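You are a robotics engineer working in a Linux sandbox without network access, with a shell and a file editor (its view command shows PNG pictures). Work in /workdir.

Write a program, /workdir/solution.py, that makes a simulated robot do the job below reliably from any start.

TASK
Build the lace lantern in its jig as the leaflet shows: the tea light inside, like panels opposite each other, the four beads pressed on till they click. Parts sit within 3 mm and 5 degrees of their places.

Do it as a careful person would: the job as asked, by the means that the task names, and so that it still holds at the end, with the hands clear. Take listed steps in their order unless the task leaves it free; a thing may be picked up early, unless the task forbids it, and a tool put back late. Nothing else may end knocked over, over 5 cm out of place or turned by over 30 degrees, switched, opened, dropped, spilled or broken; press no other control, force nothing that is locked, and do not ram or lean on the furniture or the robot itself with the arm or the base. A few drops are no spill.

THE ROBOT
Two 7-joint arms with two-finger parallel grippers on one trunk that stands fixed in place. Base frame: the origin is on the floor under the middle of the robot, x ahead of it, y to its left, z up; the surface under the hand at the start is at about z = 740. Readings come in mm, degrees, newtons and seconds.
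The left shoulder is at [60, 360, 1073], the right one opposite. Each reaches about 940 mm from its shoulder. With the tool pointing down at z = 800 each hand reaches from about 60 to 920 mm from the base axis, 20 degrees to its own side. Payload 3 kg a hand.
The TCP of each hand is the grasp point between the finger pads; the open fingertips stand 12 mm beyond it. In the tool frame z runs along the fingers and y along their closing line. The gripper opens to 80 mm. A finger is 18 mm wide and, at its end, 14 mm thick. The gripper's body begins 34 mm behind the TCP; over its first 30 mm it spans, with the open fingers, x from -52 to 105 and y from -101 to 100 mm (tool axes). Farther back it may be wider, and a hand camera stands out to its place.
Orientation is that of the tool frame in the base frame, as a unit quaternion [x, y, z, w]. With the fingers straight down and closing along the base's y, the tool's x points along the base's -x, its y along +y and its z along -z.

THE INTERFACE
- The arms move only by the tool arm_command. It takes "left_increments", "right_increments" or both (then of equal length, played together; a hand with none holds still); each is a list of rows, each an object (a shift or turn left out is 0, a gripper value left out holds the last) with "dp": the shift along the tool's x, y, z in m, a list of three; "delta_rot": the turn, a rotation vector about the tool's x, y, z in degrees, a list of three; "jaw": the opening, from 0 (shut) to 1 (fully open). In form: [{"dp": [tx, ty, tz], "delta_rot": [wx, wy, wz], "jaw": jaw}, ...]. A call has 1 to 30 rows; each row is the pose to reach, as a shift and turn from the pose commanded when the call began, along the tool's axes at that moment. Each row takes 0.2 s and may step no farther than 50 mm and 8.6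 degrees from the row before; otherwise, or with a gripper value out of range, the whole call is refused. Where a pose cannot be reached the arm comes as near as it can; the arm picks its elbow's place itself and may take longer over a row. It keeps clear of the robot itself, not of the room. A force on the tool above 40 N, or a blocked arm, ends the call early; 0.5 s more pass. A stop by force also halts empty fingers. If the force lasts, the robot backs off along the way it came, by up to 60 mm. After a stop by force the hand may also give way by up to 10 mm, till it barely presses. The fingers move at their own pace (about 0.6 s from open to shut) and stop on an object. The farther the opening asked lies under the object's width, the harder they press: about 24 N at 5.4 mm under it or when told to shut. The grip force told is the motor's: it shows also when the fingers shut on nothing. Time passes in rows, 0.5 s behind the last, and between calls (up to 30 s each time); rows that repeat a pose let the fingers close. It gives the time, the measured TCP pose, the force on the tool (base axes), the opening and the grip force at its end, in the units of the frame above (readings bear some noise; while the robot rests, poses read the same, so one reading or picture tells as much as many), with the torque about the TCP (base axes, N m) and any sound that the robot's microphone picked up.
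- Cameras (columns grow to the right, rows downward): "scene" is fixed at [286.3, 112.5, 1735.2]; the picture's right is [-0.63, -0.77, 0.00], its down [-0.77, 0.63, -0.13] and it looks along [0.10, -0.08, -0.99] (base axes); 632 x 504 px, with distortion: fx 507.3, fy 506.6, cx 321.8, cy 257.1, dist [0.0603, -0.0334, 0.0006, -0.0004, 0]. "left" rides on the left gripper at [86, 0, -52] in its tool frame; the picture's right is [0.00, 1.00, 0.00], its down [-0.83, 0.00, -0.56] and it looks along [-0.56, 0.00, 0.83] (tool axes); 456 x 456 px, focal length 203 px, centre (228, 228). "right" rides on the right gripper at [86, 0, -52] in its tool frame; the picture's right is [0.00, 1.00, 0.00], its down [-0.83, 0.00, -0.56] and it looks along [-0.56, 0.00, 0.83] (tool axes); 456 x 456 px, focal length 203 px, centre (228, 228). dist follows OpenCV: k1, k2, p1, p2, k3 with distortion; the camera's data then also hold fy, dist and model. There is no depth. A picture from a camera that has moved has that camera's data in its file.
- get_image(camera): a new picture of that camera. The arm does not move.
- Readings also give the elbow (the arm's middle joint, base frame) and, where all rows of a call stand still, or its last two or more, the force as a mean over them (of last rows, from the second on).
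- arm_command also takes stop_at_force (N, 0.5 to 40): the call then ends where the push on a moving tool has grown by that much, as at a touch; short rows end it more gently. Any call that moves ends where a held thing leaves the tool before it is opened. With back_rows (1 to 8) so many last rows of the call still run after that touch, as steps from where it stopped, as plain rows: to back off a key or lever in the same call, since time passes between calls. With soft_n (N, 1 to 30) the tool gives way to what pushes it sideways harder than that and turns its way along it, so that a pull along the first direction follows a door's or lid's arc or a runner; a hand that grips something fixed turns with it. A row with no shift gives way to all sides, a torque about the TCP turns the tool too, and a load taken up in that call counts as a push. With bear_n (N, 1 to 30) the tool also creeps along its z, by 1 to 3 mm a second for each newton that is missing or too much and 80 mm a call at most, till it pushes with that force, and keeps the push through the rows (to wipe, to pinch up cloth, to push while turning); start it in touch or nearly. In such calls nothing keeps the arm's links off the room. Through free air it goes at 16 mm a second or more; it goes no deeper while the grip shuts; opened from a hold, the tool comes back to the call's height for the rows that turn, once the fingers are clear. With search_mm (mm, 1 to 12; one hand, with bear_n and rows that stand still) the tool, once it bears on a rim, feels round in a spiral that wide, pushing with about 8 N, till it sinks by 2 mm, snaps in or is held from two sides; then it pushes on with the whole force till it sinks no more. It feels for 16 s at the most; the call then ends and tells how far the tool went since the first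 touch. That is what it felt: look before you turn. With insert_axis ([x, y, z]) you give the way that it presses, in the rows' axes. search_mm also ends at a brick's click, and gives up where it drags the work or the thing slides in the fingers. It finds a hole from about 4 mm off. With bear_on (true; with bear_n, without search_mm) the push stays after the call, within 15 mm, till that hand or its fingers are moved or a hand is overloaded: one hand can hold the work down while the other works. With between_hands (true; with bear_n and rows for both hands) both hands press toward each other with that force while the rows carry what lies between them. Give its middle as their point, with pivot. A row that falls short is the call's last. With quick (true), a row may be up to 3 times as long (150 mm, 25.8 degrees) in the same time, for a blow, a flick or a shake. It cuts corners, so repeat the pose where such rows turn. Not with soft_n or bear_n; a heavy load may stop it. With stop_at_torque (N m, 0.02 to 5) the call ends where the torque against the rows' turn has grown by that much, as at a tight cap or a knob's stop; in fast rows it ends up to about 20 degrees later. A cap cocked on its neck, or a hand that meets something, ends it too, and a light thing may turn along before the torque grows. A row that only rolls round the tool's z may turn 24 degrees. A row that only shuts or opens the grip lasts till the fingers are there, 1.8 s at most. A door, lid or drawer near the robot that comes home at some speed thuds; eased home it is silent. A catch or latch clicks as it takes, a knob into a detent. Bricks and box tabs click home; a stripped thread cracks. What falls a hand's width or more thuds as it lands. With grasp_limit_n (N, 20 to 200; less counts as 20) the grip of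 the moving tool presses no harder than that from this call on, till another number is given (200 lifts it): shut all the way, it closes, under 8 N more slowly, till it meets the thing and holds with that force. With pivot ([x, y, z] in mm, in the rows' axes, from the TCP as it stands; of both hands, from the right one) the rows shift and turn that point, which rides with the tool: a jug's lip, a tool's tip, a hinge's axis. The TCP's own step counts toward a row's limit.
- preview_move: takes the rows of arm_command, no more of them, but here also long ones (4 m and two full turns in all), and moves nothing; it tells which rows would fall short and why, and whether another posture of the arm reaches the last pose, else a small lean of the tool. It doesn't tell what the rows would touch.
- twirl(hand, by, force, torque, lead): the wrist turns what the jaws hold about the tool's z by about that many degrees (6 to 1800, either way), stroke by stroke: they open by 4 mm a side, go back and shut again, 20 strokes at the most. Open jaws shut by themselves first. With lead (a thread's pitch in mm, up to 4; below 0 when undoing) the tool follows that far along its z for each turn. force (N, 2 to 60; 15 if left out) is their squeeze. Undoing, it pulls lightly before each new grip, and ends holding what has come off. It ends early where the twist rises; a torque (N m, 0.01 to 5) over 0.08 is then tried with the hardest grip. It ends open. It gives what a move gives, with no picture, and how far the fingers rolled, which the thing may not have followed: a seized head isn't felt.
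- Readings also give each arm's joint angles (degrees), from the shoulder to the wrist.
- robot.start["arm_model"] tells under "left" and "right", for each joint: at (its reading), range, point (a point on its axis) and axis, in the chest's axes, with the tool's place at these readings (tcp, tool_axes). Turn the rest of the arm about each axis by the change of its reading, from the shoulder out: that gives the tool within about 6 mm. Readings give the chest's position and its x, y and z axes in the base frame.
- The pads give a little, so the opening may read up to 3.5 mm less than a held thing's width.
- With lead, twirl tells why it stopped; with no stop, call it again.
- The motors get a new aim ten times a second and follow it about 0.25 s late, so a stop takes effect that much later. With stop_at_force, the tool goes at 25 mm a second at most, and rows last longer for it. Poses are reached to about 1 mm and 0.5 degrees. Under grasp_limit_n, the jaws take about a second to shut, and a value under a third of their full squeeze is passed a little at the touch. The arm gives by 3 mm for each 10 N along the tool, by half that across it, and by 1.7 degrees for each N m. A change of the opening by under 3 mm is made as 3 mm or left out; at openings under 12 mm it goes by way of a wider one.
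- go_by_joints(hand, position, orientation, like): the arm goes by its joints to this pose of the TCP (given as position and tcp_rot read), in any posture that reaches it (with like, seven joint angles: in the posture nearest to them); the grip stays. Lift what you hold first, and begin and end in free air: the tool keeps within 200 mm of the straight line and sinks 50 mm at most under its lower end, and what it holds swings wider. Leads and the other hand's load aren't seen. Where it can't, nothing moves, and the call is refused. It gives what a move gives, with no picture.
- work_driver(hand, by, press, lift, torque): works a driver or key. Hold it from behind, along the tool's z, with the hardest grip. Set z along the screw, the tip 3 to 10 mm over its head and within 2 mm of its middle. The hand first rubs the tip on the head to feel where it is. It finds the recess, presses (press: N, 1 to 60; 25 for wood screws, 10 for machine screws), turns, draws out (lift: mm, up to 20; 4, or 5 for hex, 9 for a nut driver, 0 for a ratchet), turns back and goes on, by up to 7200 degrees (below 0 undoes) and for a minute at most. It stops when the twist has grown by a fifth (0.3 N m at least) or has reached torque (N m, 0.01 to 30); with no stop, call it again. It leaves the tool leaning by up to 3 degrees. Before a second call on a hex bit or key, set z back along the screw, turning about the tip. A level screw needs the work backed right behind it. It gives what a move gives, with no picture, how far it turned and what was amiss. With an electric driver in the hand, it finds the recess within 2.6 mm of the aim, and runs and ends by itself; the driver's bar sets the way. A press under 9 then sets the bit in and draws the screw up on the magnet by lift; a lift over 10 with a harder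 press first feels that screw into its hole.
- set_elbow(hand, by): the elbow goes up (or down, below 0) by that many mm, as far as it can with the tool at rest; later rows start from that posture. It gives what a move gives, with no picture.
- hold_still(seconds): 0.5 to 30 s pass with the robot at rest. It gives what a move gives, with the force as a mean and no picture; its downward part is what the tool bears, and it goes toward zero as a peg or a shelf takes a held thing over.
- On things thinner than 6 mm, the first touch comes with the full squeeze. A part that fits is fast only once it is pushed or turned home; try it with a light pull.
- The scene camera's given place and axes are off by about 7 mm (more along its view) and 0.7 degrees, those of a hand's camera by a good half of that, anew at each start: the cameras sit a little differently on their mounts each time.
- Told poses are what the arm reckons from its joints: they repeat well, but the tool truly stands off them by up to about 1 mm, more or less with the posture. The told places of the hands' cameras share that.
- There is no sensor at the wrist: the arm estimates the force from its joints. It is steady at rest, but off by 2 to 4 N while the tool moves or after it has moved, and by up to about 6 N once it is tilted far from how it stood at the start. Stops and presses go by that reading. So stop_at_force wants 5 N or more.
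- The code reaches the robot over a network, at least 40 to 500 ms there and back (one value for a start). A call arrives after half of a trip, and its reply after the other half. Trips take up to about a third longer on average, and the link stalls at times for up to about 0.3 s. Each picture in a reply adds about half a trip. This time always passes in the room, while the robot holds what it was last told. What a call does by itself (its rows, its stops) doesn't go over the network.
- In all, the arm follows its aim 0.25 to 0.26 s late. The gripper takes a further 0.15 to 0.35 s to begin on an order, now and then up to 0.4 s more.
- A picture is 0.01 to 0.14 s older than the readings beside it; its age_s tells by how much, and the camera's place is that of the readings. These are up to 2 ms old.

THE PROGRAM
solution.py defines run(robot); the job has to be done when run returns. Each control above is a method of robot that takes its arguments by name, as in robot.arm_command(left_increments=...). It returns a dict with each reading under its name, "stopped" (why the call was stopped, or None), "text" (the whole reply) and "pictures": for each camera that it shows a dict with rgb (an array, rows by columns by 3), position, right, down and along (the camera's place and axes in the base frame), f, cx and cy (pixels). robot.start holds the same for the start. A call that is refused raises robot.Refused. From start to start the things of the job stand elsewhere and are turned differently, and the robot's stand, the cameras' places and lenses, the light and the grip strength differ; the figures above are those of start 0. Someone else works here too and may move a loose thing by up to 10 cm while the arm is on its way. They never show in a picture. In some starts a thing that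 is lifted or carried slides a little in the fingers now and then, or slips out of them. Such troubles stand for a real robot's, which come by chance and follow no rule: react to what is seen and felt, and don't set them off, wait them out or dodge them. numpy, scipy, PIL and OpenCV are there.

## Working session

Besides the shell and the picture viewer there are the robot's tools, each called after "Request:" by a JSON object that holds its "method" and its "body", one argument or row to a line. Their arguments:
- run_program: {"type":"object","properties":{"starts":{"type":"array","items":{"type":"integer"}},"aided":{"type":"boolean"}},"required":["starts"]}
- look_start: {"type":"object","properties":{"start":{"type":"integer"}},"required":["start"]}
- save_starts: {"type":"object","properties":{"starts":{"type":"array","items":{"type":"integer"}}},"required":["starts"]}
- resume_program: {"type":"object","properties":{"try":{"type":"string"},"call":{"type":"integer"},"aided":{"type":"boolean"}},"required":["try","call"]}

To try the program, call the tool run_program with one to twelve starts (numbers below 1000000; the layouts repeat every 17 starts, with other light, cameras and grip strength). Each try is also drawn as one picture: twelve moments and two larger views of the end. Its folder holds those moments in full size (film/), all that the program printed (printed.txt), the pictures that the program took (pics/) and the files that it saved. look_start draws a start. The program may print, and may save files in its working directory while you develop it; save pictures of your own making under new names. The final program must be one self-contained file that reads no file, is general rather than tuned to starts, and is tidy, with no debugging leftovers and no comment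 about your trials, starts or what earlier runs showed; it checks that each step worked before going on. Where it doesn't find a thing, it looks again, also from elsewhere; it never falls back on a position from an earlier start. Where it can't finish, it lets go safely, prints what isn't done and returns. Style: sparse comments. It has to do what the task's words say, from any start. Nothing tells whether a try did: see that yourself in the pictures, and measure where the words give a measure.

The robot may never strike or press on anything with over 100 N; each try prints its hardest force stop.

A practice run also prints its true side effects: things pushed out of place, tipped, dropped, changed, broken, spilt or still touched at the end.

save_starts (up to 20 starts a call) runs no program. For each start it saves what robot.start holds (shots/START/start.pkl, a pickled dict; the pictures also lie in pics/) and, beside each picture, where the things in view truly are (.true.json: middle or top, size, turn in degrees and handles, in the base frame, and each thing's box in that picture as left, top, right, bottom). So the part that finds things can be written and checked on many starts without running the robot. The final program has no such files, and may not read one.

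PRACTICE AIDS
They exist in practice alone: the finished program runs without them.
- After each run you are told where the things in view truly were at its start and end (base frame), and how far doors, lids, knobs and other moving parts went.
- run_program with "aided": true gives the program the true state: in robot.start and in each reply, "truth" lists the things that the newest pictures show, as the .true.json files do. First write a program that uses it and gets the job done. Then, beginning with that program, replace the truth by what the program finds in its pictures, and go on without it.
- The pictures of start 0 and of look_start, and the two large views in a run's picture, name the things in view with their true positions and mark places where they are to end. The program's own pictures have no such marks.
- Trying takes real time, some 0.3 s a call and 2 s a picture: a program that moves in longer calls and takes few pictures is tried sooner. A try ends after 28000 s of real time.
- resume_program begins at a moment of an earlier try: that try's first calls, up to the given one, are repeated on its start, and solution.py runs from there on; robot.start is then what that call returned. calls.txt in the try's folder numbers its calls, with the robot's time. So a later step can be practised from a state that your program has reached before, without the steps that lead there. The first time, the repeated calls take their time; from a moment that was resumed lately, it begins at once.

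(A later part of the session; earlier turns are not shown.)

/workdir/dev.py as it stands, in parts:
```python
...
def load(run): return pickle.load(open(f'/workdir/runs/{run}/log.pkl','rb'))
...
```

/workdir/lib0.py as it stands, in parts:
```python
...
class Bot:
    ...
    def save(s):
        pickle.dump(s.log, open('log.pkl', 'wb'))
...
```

Request:
{"method": "run_program", "body": {
  "starts": [195,196,197,198,199,200,201,202,203,204]
}}

```text
start 195: the program ran to its end; ended at 895 s after 559 calls; force stops 0; side effects: none; picture: runs/044_start195/film.png
truly, at the start (base frame, mm): lantern post middle [514.0, 165.0, 813.0], turned -90.0 degrees; lantern post middle [514.0, 225.0, 813.0], turned -90.0 degrees; lantern post middle [454.0, 165.0, 813.0], turned -90.0 degrees; lantern post middle [454.0, 225.0, 813.0], turned -90.0 degrees; pink lace panel middle [529.0, -125.0, 796.0], turned -90.0 degrees; pink lace panel middle [425.0, -125.0, 796.0], turned -90.0 degrees; teal lace panel middle [477.0, -125.0, 796.0], turned -90.0 degrees; teal lace panel middle [373.0, -125.0, 796.0], turned -90.0 degrees; battery tea light middle [373.0, 143.0, 767.0], turned 22.0 degrees; lantern top frame middle [344.0, 265.0, 760.0], turned -90.0 degrees; lantern roof middle [467.0, -266.0, 771.0], turned -103.0 degrees; pearl end bead middle [303.0, -260.0, 757.0], turned -154.0 degrees; pearl end bead middle [309.0, 91.0, 757.0], turned -148.0 degrees; pearl end bead middle [448.0, -125.0, 757.0], turned -164.0 degrees; pearl end bead middle [379.0, -59.0, 757.0], turned 133.0 degrees; lantern base middle [454.0, 35.0, 757.0], turned -90.0 degrees
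truly, at the end (base frame, mm): lantern post middle [413.0, 77.0, 817.0], turned -90.0 degrees; lantern post middle [497.0, -7.0, 817.0], turned -90.0 degrees; lantern post middle [497.0, 77.0, 817.0], turned -91.0 degrees; lantern post middle [413.0, -7.0, 817.0], turned -90.0 degrees; pink lace panel middle [497.0, 35.0, 814.0], turned -90.0 degrees; pink lace panel middle [413.0, 35.0, 814.0], turned -90.0 degrees; teal lace panel middle [455.0, 78.0, 814.0], turned 0.0 degrees; teal lace panel middle [455.0, -7.0, 814.0], turned 180.0 degrees; lantern top frame middle [454.0, 36.0, 868.0], turned -90.0 degrees; lantern roof middle [454.0, 35.0, 888.0], turned -90.0 degrees; pearl end bead middle [413.0, 77.0, 881.0], turned -107.0 degrees; pearl end bead middle [497.0, -7.0, 881.0], turned -178.0 degrees; pearl end bead middle [497.0, 77.0, 881.0], turned -148.0 degrees; pearl end bead middle [413.0, -7.0, 881.0], turned 15.0 degrees
bead: it is no longer where it was
The lantern is built.

start 196: the program ran to its end; ended at 817 s after 523 calls; force stops 0; side effects: none; picture: runs/044_start196/film.png
truly, at the start (base frame, mm): lantern post middle [514.0, 115.0, 813.0], turned -90.0 degrees; lantern post middle [514.0, 175.0, 813.0], turned -90.0 degrees; lantern post middle [454.0, 115.0, 813.0], turned -90.0 degrees; lantern post middle [454.0, 175.0, 813.0], turned -90.0 degrees; pink lace panel middle [529.0, -175.0, 796.0], turned -90.0 degrees; pink lace panel middle [425.0, -175.0, 796.0], turned -90.0 degrees; teal lace panel middle [477.0, -175.0, 796.0], turned -90.0 degrees; teal lace panel middle [373.0, -175.0, 796.0], turned -90.0 degrees; battery tea light middle [347.0, -21.0, 767.0], turned 158.0 degrees; lantern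 top frame middle [344.0, 215.0, 760.0], turned -90.0 degrees; lantern roof middle [356.0, -327.0, 771.0], turned -4.0 degrees; pearl end bead middle [275.0, -255.0, 757.0], turned 133.0 degrees; pearl end bead middle [336.0, -188.0, 757.0], turned 90.0 degrees; pearl end bead middle [282.0, 59.0, 757.0], turned 165.0 degrees; pearl end bead middle [557.0, -129.0, 757.0], turned -96.0 degrees; lantern leaflet middle [730.0, 5.0, 873.0], turned -96.0 degrees
truly, at the end (base frame, mm): lantern post middle [412.0, -57.0, 817.0], turned -90.0 degrees; lantern post middle [497.0, 28.0, 817.0], turned 180.0 degrees; lantern post middle [496.0, -56.0, 817.0], turned -90.0 degrees; lantern post middle [412.0, 27.0, 817.0], turned -90.0 degrees; pink lace panel middle [412.0, -14.0, 814.0], turned -90.0 degrees; teal lace panel middle [455.0, 28.0, 814.0], turned 180.0 degrees; teal lace panel middle [455.0, -56.0, 814.0], turned -180.0 degrees; lantern top frame middle [454.0, -15.0, 868.0], turned -90.0 degrees; lantern roof middle [454.0, -15.0, 888.0], turned 90.0 degrees; pearl end bead middle [412.0, 27.0, 881.0], turned 133.0 degrees; pearl end bead middle [497.0, 28.0, 881.0], turned 164.0 degrees; pearl end bead middle [412.0, -57.0, 881.0], turned 151.0 degrees; pearl end bead middle [496.0, -56.0, 881.0], turned -7.0 degrees
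The lantern is built.

start 197: the program ran to its end; ended at 1148 s after 634 calls; force stops 0; side effects: none; picture: runs/044_start197/film.png
truly, at the start (base frame, mm): lantern post middle [514.0, 115.0, 813.0], turned -90.0 degrees; lantern post middle [514.0, 175.0, 813.0], turned -90.0 degrees; lantern post middle [454.0, 115.0, 813.0], turned -90.0 degrees; lantern post middle [454.0, 175.0, 813.0], turned -90.0 degrees; pink lace panel middle [529.0, -175.0, 796.0], turned -90.0 degrees; pink lace panel middle [425.0, -175.0, 796.0], turned -90.0 degrees; teal lace panel middle [477.0, -175.0, 796.0], turned -90.0 degrees; teal lace panel middle [373.0, -175.0, 796.0], turned -90.0 degrees; battery tea light middle [346.0, 48.0, 767.0], turned 132.0 degrees; lantern top frame middle [344.0, 215.0, 760.0], turned -90.0 degrees; lantern roof middle [372.0, -345.0, 771.0], turned 55.0 degrees; pearl end bead middle [562.0, 156.0, 757.0], turned -93.0 degrees; pearl end bead middle [580.0, -190.0, 748.0], turned 99.0 degrees; pearl end bead middle [523.0, -288.0, 757.0], turned 70.0 degrees; pearl end bead middle [366.0, -236.0, 757.0], turned 6.0 degrees; lantern leaflet middle [730.0, -108.0, 873.0], turned -99.0 degrees
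truly, at the end (base frame, mm): lantern post middle [412.0, -56.0, 817.0], turned -91.0 degrees; lantern post middle [497.0, 27.0, 817.0], turned -180.0 degrees; lantern post middle [496.0, -57.0, 817.0], turned -91.0 degrees; lantern post middle [413.0, 28.0, 817.0], turned -91.0 degrees; pink lace panel middle [412.0, -14.0, 814.0], turned -91.0 degrees; teal lace panel middle [456.0, 27.0, 814.0], turned 179.0 degrees; teal lace panel middle [454.0, -57.0, 814.0], turned 179.0 degrees; lantern top frame middle [454.0, -15.0, 868.0], turned -91.0 degrees; lantern roof middle [454.0, -14.0, 888.0], turned 180.0 degrees; pearl end bead middle [412.0, -56.0, 881.0], turned -154.0 degrees; pearl end bead middle [497.0, 27.0, 881.0], turned 130.0 degrees; pearl end bead middle [496.0, -57.0, 881.0], turned 115.0 degrees; pearl end bead middle [413.0, 28.0, 881.0], turned 21.0 degrees
teal panel: it is no longer where it was
The lantern is built.

start 198: the program ran to its end; ended at 865 s after 525 calls; force stops 0; side effects: none; picture: runs/044_start198/film.png
truly, at the start (base frame, mm): lantern post middle [614.0, 115.0, 813.0], turned -90.0 degrees; lantern post middle [614.0, 175.0, 813.0], turned -90.0 degrees; lantern post middle [554.0, 115.0, 813.0], turned -90.0 degrees; lantern post middle [554.0, 175.0, 813.0], turned -90.0 degrees; pink lace panel middle [629.0, -175.0, 796.0], turned -90.0 degrees; pink lace panel middle [525.0, -175.0, 796.0], turned -90.0 degrees; teal lace panel middle [577.0, -175.0, 796.0], turned -90.0 degrees; teal lace panel middle [473.0, -175.0, 796.0], turned -90.0 degrees; battery tea light middle [424.0, 21.0, 767.0], turned 54.0 degrees; lantern top frame middle [444.0, 215.0, 760.0], turned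 -90.0 degrees; lantern roof middle [530.0, -334.0, 771.0], turned -71.0 degrees; pearl end bead middle [517.0, 136.0, 757.0], turned 162.0 degrees; pearl end bead middle [366.0, 84.0, 757.0], turned 169.0 degrees; pearl end bead middle [389.0, -179.0, 757.0], turned -153.0 degrees; pearl end bead middle [661.0, -233.0, 757.0], turned 122.0 degrees; lantern base middle [554.0, -15.0, 757.0], turned -90.0 degrees
truly, at the end (base frame, mm): lantern post middle [513.0, 27.0, 817.0], turned -91.0 degrees; lantern post middle [597.0, -57.0, 817.0], turned -90.0 degrees; lantern post middle [597.0, 27.0, 817.0], turned -90.0 degrees; lantern post middle [513.0, -57.0, 817.0], turned -90.0 degrees; pink lace panel middle [597.0, -15.0, 814.0], turned -90.0 degrees; pink lace panel middle [512.0, -15.0, 814.0], turned -90.0 degrees; teal lace panel middle [555.0, 27.0, 814.0], turned -180.0 degrees; teal lace panel middle [555.0, -57.0, 814.0], turned -180.0 degrees; lantern top frame middle [554.0, -15.0, 868.0], turned -90.0 degrees; lantern roof middle [554.0, -14.0, 888.0], turned 0.0 degrees; pearl end bead middle [513.0, 27.0, 882.0], turned 102.0 degrees; pearl end bead middle [597.0, 27.0, 881.0], turned 169.0 degrees; pearl end bead middle [513.0, -57.0, 881.0], turned -138.0 degrees; pearl end bead middle [597.0, -56.0, 882.0], turned -149.0 degrees
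The lantern is built.

start 199: the program ran to its end; ended at 865 s after 537 calls; force stops 0; side effects: none; picture: runs/044_start199/film.png
truly, at the start (base frame, mm): lantern post middle [564.0, 215.0, 813.0], turned -90.0 degrees; lantern post middle [564.0, 275.0, 813.0], turned -90.0 degrees; lantern post middle [504.0, 215.0, 813.0], turned -90.0 degrees; lantern post middle [504.0, 275.0, 813.0], turned -90.0 degrees; pink lace panel middle [579.0, -75.0, 796.0], turned -90.0 degrees; pink lace panel middle [475.0, -75.0, 796.0], turned -90.0 degrees; teal lace panel middle [527.0, -75.0, 796.0], turned -90.0 degrees; teal lace panel middle [423.0, -75.0, 796.0], turned -90.0 degrees; battery tea light middle [399.0, 151.0, 767.0], turned 136.0 degrees; lantern top frame middle [394.0, 315.0, 760.0], turned -90.0 degrees; lantern roof middle [454.0, -188.0, 771.0], turned -105.0 degrees; pearl end bead middle [586.0, -167.0, 757.0], turned -93.0 degrees; pearl end bead middle [418.0, -7.0, 757.0], turned 17.0 degrees; pearl end bead middle [305.0, 195.0, 749.0], turned 154.0 degrees; pearl end bead middle [331.0, 109.0, 757.0], turned -40.0 degrees; lantern base middle [504.0, 85.0, 757.0], turned -90.0 degrees
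truly, at the end (base frame, mm): lantern post middle [462.0, 126.0, 817.0], turned -91.0 degrees; lantern post middle [463.0, 43.0, 817.0], turned -91.0 degrees; lantern post middle [546.0, 126.0, 817.0], turned -89.0 degrees; lantern post middle [546.0, 43.0, 817.0], turned -90.0 degrees; pink lace panel middle [546.0, 84.0, 814.0], turned -90.0 degrees; pink lace panel middle [462.0, 84.0, 814.0], turned -90.0 degrees; teal lace panel middle [505.0, 126.0, 814.0], turned 0.0 degrees; teal lace panel middle [505.0, 42.0, 814.0], turned -180.0 degrees; lantern top frame middle [504.0, 85.0, 868.0], turned -180.0 degrees; lantern roof middle [504.0, 85.0, 888.0], turned -90.0 degrees; pearl end bead middle [546.0, 43.0, 882.0], turned -63.0 degrees; pearl end bead middle [546.0, 126.0, 881.0], turned 17.0 degrees; pearl end bead middle [462.0, 126.0, 882.0], turned 125.0 degrees; pearl end bead middle [463.0, 43.0, 881.0], turned -56.0 degrees
tea light: it is no longer where it was
The lantern is built.

start 200: the program ran to its end; ended at 1467 s after 851 calls; force stops 0; side effects: none; picture: runs/044_start200/film.png
truly, at the start (base frame, mm): lantern post middle [714.0, 115.0, 813.0], turned -90.0 degrees; lantern post middle [714.0, 175.0, 813.0], turned -90.0 degrees; lantern post middle [654.0, 115.0, 813.0], turned -90.0 degrees; lantern post middle [654.0, 175.0, 813.0], turned -90.0 degrees; pink lace panel middle [729.0, -175.0, 796.0], turned -90.0 degrees; pink lace panel middle [625.0, -175.0, 796.0], turned -90.0 degrees; teal lace panel middle [677.0, -175.0, 796.0], turned -90.0 degrees; teal lace panel middle [573.0, -175.0, 796.0], turned -90.0 degrees; battery tea light middle [524.0, 55.0, 767.0], turned -90.0 degrees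; lantern top frame middle [544.0, 215.0, 760.0], turned -90.0 degrees; lantern roof middle [709.0, -306.0, 771.0], turned -96.0 degrees; pearl end bead middle [471.0, -133.0, 757.0], turned 46.0 degrees; pearl end bead middle [756.0, -33.0, 757.0], turned -24.0 degrees; pearl end bead middle [744.0, -86.0, 757.0], turned 43.0 degrees; lantern project board middle [614.0, -15.0, 753.0], turned -90.0 degrees; lantern base middle [654.0, -15.0, 757.0], turned -90.0 degrees
truly, at the end (base frame, mm): lantern post middle [612.0, -56.0, 817.0], turned -90.0 degrees; lantern post middle [697.0, 28.0, 817.0], turned -179.0 degrees; lantern post middle [697.0, -56.0, 817.0], turned 180.0 degrees; lantern post middle [613.0, 28.0, 817.0], turned 0.0 degrees; pink lace panel middle [613.0, -15.0, 814.0], turned -90.0 degrees; teal lace panel middle [655.0, 27.0, 814.0], turned 180.0 degrees; teal lace panel middle [655.0, -57.0, 814.0], turned 180.0 degrees; lantern top frame middle [654.0, -15.0, 868.0], turned 0.0 degrees; lantern roof middle [654.0, -14.0, 888.0], turned -90.0 degrees; pearl end bead middle [697.0, 28.0, 881.0], turned 61.0 degrees; pearl end bead middle [612.0, -56.0, 881.0], turned 37.0 degrees; pearl end bead middle [697.0, -56.0, 881.0], turned 87.0 degrees; pearl end bead middle [613.0, 28.0, 881.0], turned 134.0 degrees
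post: it slipped out of the fingers
post: it slipped out of the fingers
The lantern is built.

start 201: the program ran to its end; ended at 950 s after 552 calls; force stops 0; side effects: none; picture: runs/044_start201/film.png
truly, at the start (base frame, mm): lantern post middle [564.0, 115.0, 813.0], turned -90.0 degrees; lantern post middle [564.0, 175.0, 813.0], turned -90.0 degrees; lantern post middle [504.0, 115.0, 813.0], turned -90.0 degrees; lantern post middle [504.0, 175.0, 813.0], turned -90.0 degrees; pink lace panel middle [579.0, -175.0, 796.0], turned -90.0 degrees; pink lace panel middle [475.0, -175.0, 796.0], turned -90.0 degrees; teal lace panel middle [527.0, -175.0, 796.0], turned -90.0 degrees; teal lace panel middle [423.0, -175.0, 796.0], turned -90.0 degrees; battery tea light middle [413.0, 99.0, 767.0], turned -37.0 degrees; lantern top frame middle [394.0, 215.0, 760.0], turned -90.0 degrees; lantern roof middle [517.0, -347.0, 771.0], turned -76.0 degrees; pearl end bead middle [305.0, 196.0, 749.0], turned 17.0 degrees; pearl end bead middle [594.0, -95.0, 757.0], turned 75.0 degrees; pearl end bead middle [347.0, 132.0, 757.0], turned 64.0 degrees; pearl end bead middle [382.0, -135.0, 757.0], turned 143.0 degrees; lantern base middle [504.0, -15.0, 757.0], turned -90.0 degrees
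truly, at the end (base frame, mm): lantern post middle [462.0, 28.0, 817.0], turned -90.0 degrees; lantern post middle [462.0, -56.0, 817.0], turned -89.0 degrees; lantern post middle [546.0, 27.0, 817.0], turned -90.0 degrees; lantern post middle [545.0, -56.0, 817.0], turned -90.0 degrees; pink lace panel middle [545.0, -15.0, 814.0], turned -90.0 degrees; pink lace panel middle [461.0, -15.0, 814.0], turned -91.0 degrees; teal lace panel middle [503.0, -57.0, 814.0], turned 0.0 degrees; teal lace panel middle [505.0, 27.0, 814.0], turned -180.0 degrees; lantern top frame middle [504.0, -14.0, 868.0], turned -90.0 degrees; lantern roof middle [503.0, -14.0, 888.0], turned 0.0 degrees; pearl end bead middle [462.0, 28.0, 881.0], turned -28.0 degrees; pearl end bead middle [545.0, -56.0, 882.0], turned 61.0 degrees; pearl end bead middle [546.0, 27.0, 881.0], turned 33.0 degrees; pearl end bead middle [462.0, -56.0, 881.0], turned -141.0 degrees
teal panel: it is no longer where it was
teal panel: it slipped out of the fingers
The lantern is built.

start 202: the program ran to its end; ended at 1202 s after 760 calls; force stops 0; side effects: none; picture: runs/044_start202/film.png
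truly, at the start (base frame, mm): lantern post middle [564.0, 215.0, 813.0], turned -90.0 degrees; lantern post middle [564.0, 275.0, 813.0], turned -90.0 degrees; lantern post middle [504.0, 215.0, 813.0], turned -90.0 degrees; lantern post middle [504.0, 275.0, 813.0], turned -90.0 degrees; pink lace panel middle [579.0, -75.0, 796.0], turned -90.0 degrees; pink lace panel middle [475.0, -75.0, 796.0], turned -90.0 degrees; teal lace panel middle [527.0, -75.0, 796.0], turned -90.0 degrees; teal lace panel middle [423.0, -75.0, 796.0], turned -90.0 degrees; battery tea light middle [372.0, 97.0, 767.0], turned 110.0 degrees; lantern top frame middle [394.0, 315.0, 760.0], turned -90.0 degrees; lantern roof middle [405.0, -233.0, 771.0], turned -159.0 degrees; pearl end bead middle [498.0, -37.0, 757.0], turned 87.0 degrees; pearl end bead middle [666.0, -40.0, 748.0], turned 88.0 degrees; pearl end bead middle [587.0, 84.0, 757.0], turned -30.0 degrees; pearl end bead middle [668.0, 41.0, 748.0], turned -92.0 degrees; lantern base middle [504.0, 85.0, 757.0], turned -90.0 degrees
truly, at the end (base frame, mm): lantern post middle [462.0, 127.0, 817.0], turned -90.0 degrees; lantern post middle [462.0, 43.0, 817.0], turned -90.0 degrees; lantern post middle [546.0, 127.0, 817.0], turned -90.0 degrees; lantern post middle [546.0, 43.0, 817.0], turned -91.0 degrees; pink lace panel middle [462.0, 85.0, 814.0], turned -90.0 degrees; teal lace panel middle [504.0, 127.0, 814.0], turned 0.0 degrees; teal lace panel middle [504.0, 43.0, 814.0], turned 180.0 degrees; lantern top frame middle [504.0, 85.0, 868.0], turned 180.0 degrees; lantern roof middle [504.0, 84.0, 888.0], turned -90.0 degrees; pearl end bead middle [462.0, 127.0, 881.0], turned 74.0 degrees; pearl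 end bead middle [546.0, 43.0, 881.0], turned 19.0 degrees; pearl end bead middle [546.0, 127.0, 882.0], turned -45.0 degrees; pearl end bead middle [462.0, 43.0, 881.0], turned 41.0 degrees
The lantern is built.

start 203: the program ran to its end; ended at 956 s after 531 calls; force stops 0; side effects: none; picture: runs/044_start203/film.png
truly, at the start (base frame, mm): lantern post middle [564.0, 165.0, 813.0], turned -90.0 degrees; lantern post middle [564.0, 225.0, 813.0], turned -90.0 degrees; lantern post middle [504.0, 165.0, 813.0], turned -90.0 degrees; lantern post middle [504.0, 225.0, 813.0], turned -90.0 degrees; pink lace panel middle [579.0, -125.0, 796.0], turned -90.0 degrees; pink lace panel middle [475.0, -125.0, 796.0], turned -90.0 degrees; teal lace panel middle [527.0, -125.0, 796.0], turned -90.0 degrees; teal lace panel middle [423.0, -125.0, 796.0], turned -90.0 degrees; battery tea light middle [374.0, 105.0, 767.0], turned -90.0 degrees; lantern top frame middle [394.0, 265.0, 760.0], turned -90.0 degrees; lantern roof middle [415.0, -305.0, 771.0], turned -24.0 degrees; pearl end bead middle [501.0, -75.0, 757.0], turned 113.0 degrees; pearl end bead middle [577.0, -192.0, 757.0], turned 40.0 degrees; pearl end bead middle [322.0, 28.0, 757.0], turned 75.0 degrees; pearl end bead middle [332.0, -48.0, 757.0], turned -179.0 degrees; lantern leaflet middle [770.0, 9.0, 873.0], turned -81.0 degrees
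truly, at the end (base frame, mm): lantern post middle [463.0, 78.0, 817.0], turned -90.0 degrees; lantern post middle [463.0, -6.0, 817.0], turned -90.0 degrees; lantern post middle [547.0, 78.0, 817.0], turned -90.0 degrees; lantern post middle [547.0, -6.0, 817.0], turned -90.0 degrees; pink lace panel middle [463.0, 36.0, 814.0], turned -90.0 degrees; teal lace panel middle [505.0, 78.0, 814.0], turned 180.0 degrees; teal lace panel middle [506.0, -6.0, 814.0], turned 180.0 degrees; lantern top frame middle [505.0, 36.0, 868.0], turned 180.0 degrees; lantern roof middle [504.0, 35.0, 888.0], turned 0.0 degrees; pearl end bead middle [463.0, 78.0, 881.0], turned 113.0 degrees; pearl end bead middle [547.0, -6.0, 881.0], turned 70.0 degrees; pearl end bead middle [547.0, 78.0, 881.0], turned 73.0 degrees; pearl end bead middle [463.0, -6.0, 881.0], turned -178.0 degrees
bead: it is no longer where it was
The lantern is built.

start 204: the program ran to its end; ended at 916 s after 515 calls; force stops 0; side effects: none; picture: runs/044_start204/film.png
truly, at the start (base frame, mm): lantern post middle [564.0, 115.0, 813.0], turned -90.0 degrees; lantern post middle [564.0, 175.0, 813.0], turned -90.0 degrees; lantern post middle [504.0, 115.0, 813.0], turned -90.0 degrees; lantern post middle [504.0, 175.0, 813.0], turned -90.0 degrees; pink lace panel middle [579.0, -175.0, 796.0], turned -90.0 degrees; pink lace panel middle [475.0, -175.0, 796.0], turned -90.0 degrees; teal lace panel middle [527.0, -175.0, 796.0], turned -90.0 degrees; teal lace panel middle [423.0, -175.0, 796.0], turned -90.0 degrees; battery tea light middle [388.0, -24.0, 767.0], turned 102.0 degrees; lantern top frame middle [394.0, 215.0, 760.0], turned -90.0 degrees; lantern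 roof middle [548.0, -306.0, 771.0], turned 118.0 degrees; pearl end bead middle [623.0, 61.0, 749.0], turned 47.0 degrees; pearl end bead middle [455.0, 134.0, 757.0], turned -22.0 degrees; pearl end bead middle [342.0, 110.0, 757.0], turned -60.0 degrees; pearl end bead middle [337.0, -244.0, 757.0], turned 175.0 degrees; lantern base middle [504.0, -15.0, 757.0], turned -90.0 degrees
truly, at the end (base frame, mm): lantern post middle [463.0, 27.0, 817.0], turned -89.0 degrees; lantern post middle [463.0, -57.0, 817.0], turned -90.0 degrees; lantern post middle [547.0, 27.0, 817.0], turned -90.0 degrees; lantern post middle [547.0, -57.0, 817.0], turned -90.0 degrees; pink lace panel middle [547.0, -15.0, 814.0], turned -90.0 degrees; pink lace panel middle [463.0, -15.0, 814.0], turned -91.0 degrees; teal lace panel middle [505.0, 27.0, 814.0], turned 179.0 degrees; teal lace panel middle [505.0, -57.0, 814.0], turned -180.0 degrees; lantern top frame middle [505.0, -15.0, 868.0], turned -90.0 degrees; lantern roof middle [505.0, -14.0, 888.0], turned -180.0 degrees; pearl end bead middle [547.0, 27.0, 881.0], turned 18.0 degrees; pearl end bead middle [547.0, -57.0, 881.0], turned -81.0 degrees; pearl end bead middle [462.0, -57.0, 881.0], turned -61.0 degrees; pearl end bead middle [463.0, 27.0, 881.0], turned -123.0 degrees
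The lantern is built.
```

View /workdir/runs/044_start200/film.png

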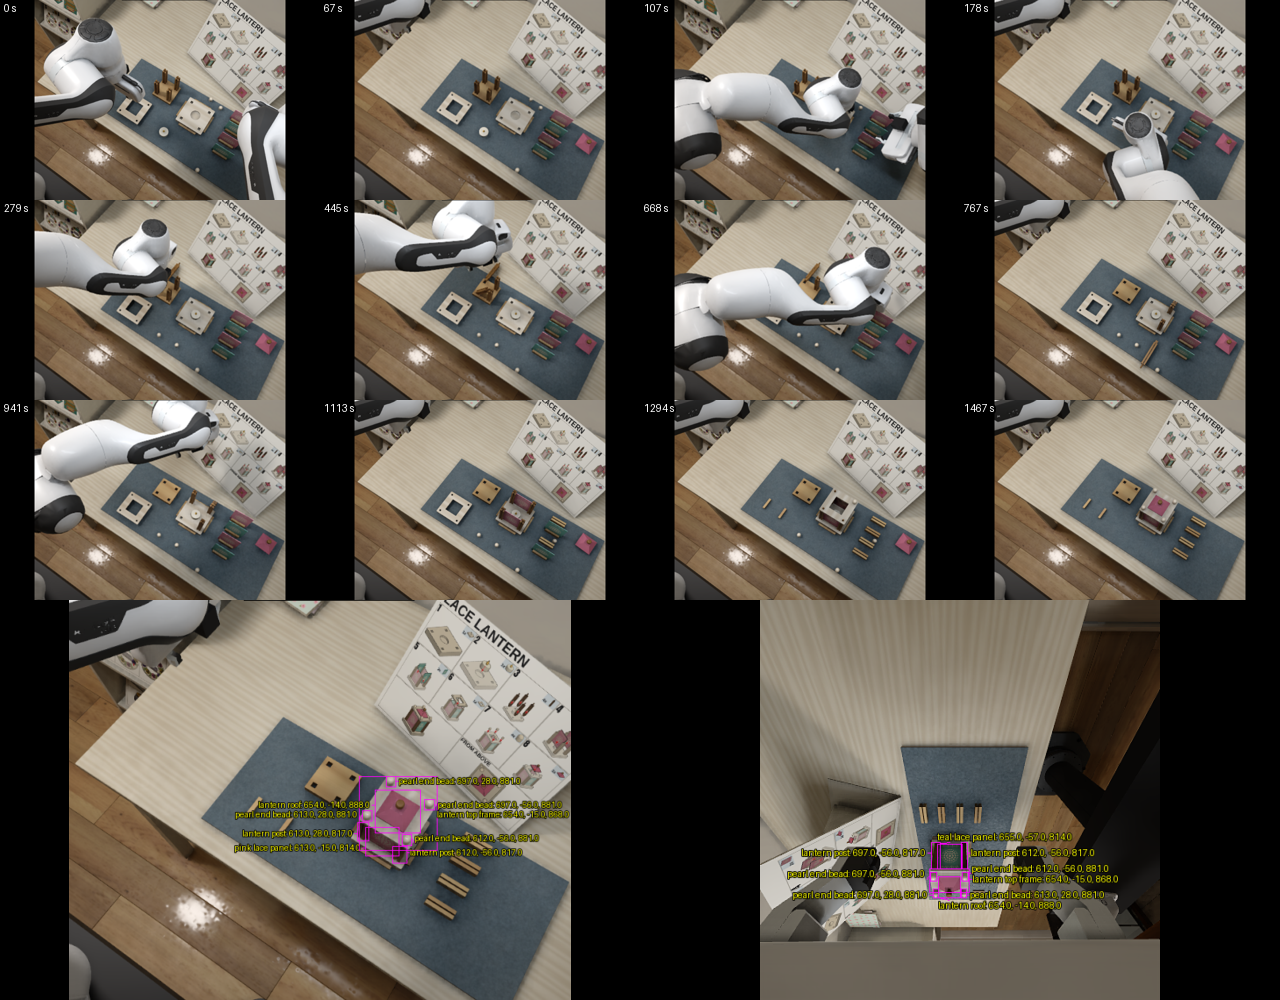

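```bash
cd /workdir && for d in runs/044_start*; do echo "== $d"; ls $d | tr '\n' ' '; echo; cat $d/printed.txt; ls $d/pics | wc -l; done; ls runs/044_start200/film; ls runs/044_start200/pics | head -20; head -30 runs/044_start200/calls.txt
```

```text
== runs/044_start195
calls.txt film film.png pics printed.txt solution.py 
bead: it is no longer where it was
The lantern is built.
282
== runs/044_start196
calls.txt film film.png pics printed.txt solution.py 
The lantern is built.
270
== runs/044_start197
calls.txt film film.png pics printed.txt solution.py 
teal panel: it is no longer where it was
The lantern is built.
324
== runs/044_start198
calls.txt film film.png pics printed.txt solution.py 
The lantern is built.
278
== runs/044_start199
calls.txt film film.png pics printed.txt solution.py 
tea light: it is no longer where it was
The lantern is built.
282
== runs/044_start200
calls.txt film film.png pics printed.txt solution.py 
post: it slipped out of the fingers
post: it slipped out of the fingers
The lantern is built.
518
== runs/044_start201
calls.txt film film.png pics printed.txt solution.py 
teal panel: it is no longer where it was
teal panel: it slipped out of the fingers
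The lantern is built.
294
== runs/044_start202
calls.txt film film.png pics printed.txt solution.py 
The lantern is built.
412
== runs/044_start203
calls.txt film film.png pics printed.txt solution.py 
bead: it is no longer where it was
The lantern is built.
274
== runs/044_start204
calls.txt film film.png pics printed.txt solution.py 
The lantern is built.
270
00_0s.png
01_67s.png
02_107s.png
03_178s.png
04_279s.png
05_445s.png
06_668s.png
07_767s.png
08_941s.png
09_1113s.png
10_1294s.png
11_1467s.png
000_left.json
000_left.png
000_right.json
000_right.png
000_scene.json
000_scene.png
003_left.json
003_left.png
007_right.json
007_right.png
011_left.json
011_left.png
013_left.json
013_left.png
015_left.json
015_left.png
018_left.json
018_left.png
020_left.json
020_left.png
1 1.4 s arm_command
2 2.9 s go_by_joints
3 3.0 s get_image
4 4.7 s arm_command
5 6.0 s go_by_joints
6 6.1 s get_image
7 10.3 s go_by_joints
8 12.0 s go_by_joints
9 12.1 s get_image
10 13.5 s go_by_joints
11 13.5 s get_image
12 16.1 s go_by_joints
13 16.1 s get_image
14 17.9 s go_by_joints
15 17.9 s get_image
16 21.0 s go_by_joints
17 21.1 s get_image
18 23.5 s go_by_joints
19 23.6 s get_image
20 27.2 s go_by_joints
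21 30.5 s go_by_joints
22 30.6 s get_image
23 32.6 s go_by_joints
24 32.7 s get_image
25 36.0 s go_by_joints
26 36.1 s get_image
27 37.7 s go_by_joints
28 37.8 s get_image
29 40.9 s go_by_joints
30 41.0 s get_image
```

```bash
cd /workdir && cat > mont44.py <<'EOF'
import glob, json, numpy as np, sys
from PIL import Image, ImageDraw
C = {195:(454,35),196:(454,-15),197:(454,-15),198:(554,-15),199:(504,85),200:(654,-15),201:(504,-15),202:(504,85),203:(504,35),204:(504,-15)}
rows=[]
for s,c in C.items():
    d=f'runs/044_start{s}'
    cam=json.load(open(f'{d}/pics/000_scene.json'))
    cam=cam.get('camera',cam) if isinstance(cam.get('camera',None),dict) else cam
    p=np.array([c[0],c[1],810.])-np.array(cam['position'])
    z=p@np.array(cam['along'])
    u=cam['cx']+cam['f']*(p@np.array(cam['right']))/z; v=cam['cy']+cam['f']*(p@np.array(cam['down']))/z
    fs=sorted(glob.glob(f'{d}/film/*.png'))[6:]
    row=[]
    for f in fs:
        im=Image.open(f).convert('RGB')
        k=im.width/632
        t=im.crop((int((u-60)*k),int((v-60)*k),int((u+60)*k),int((v+60)*k))).resize((240,240),Image.LANCZOS)
        ImageDraw.Draw(t).text((3,3),f"{s} {f.split('/')[-1][3:-4]}",fill=(255,255,0))
        row.append(np.array(t))
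    rows.append(np.hstack(row))
Image.fromarray(np.vstack(rows[:5])).save('m44a.png'); Image.fromarray(np.vstack(rows[5:])).save('m44b.png')
EOF
python3 mont44.py
```

```text
(no output)
```

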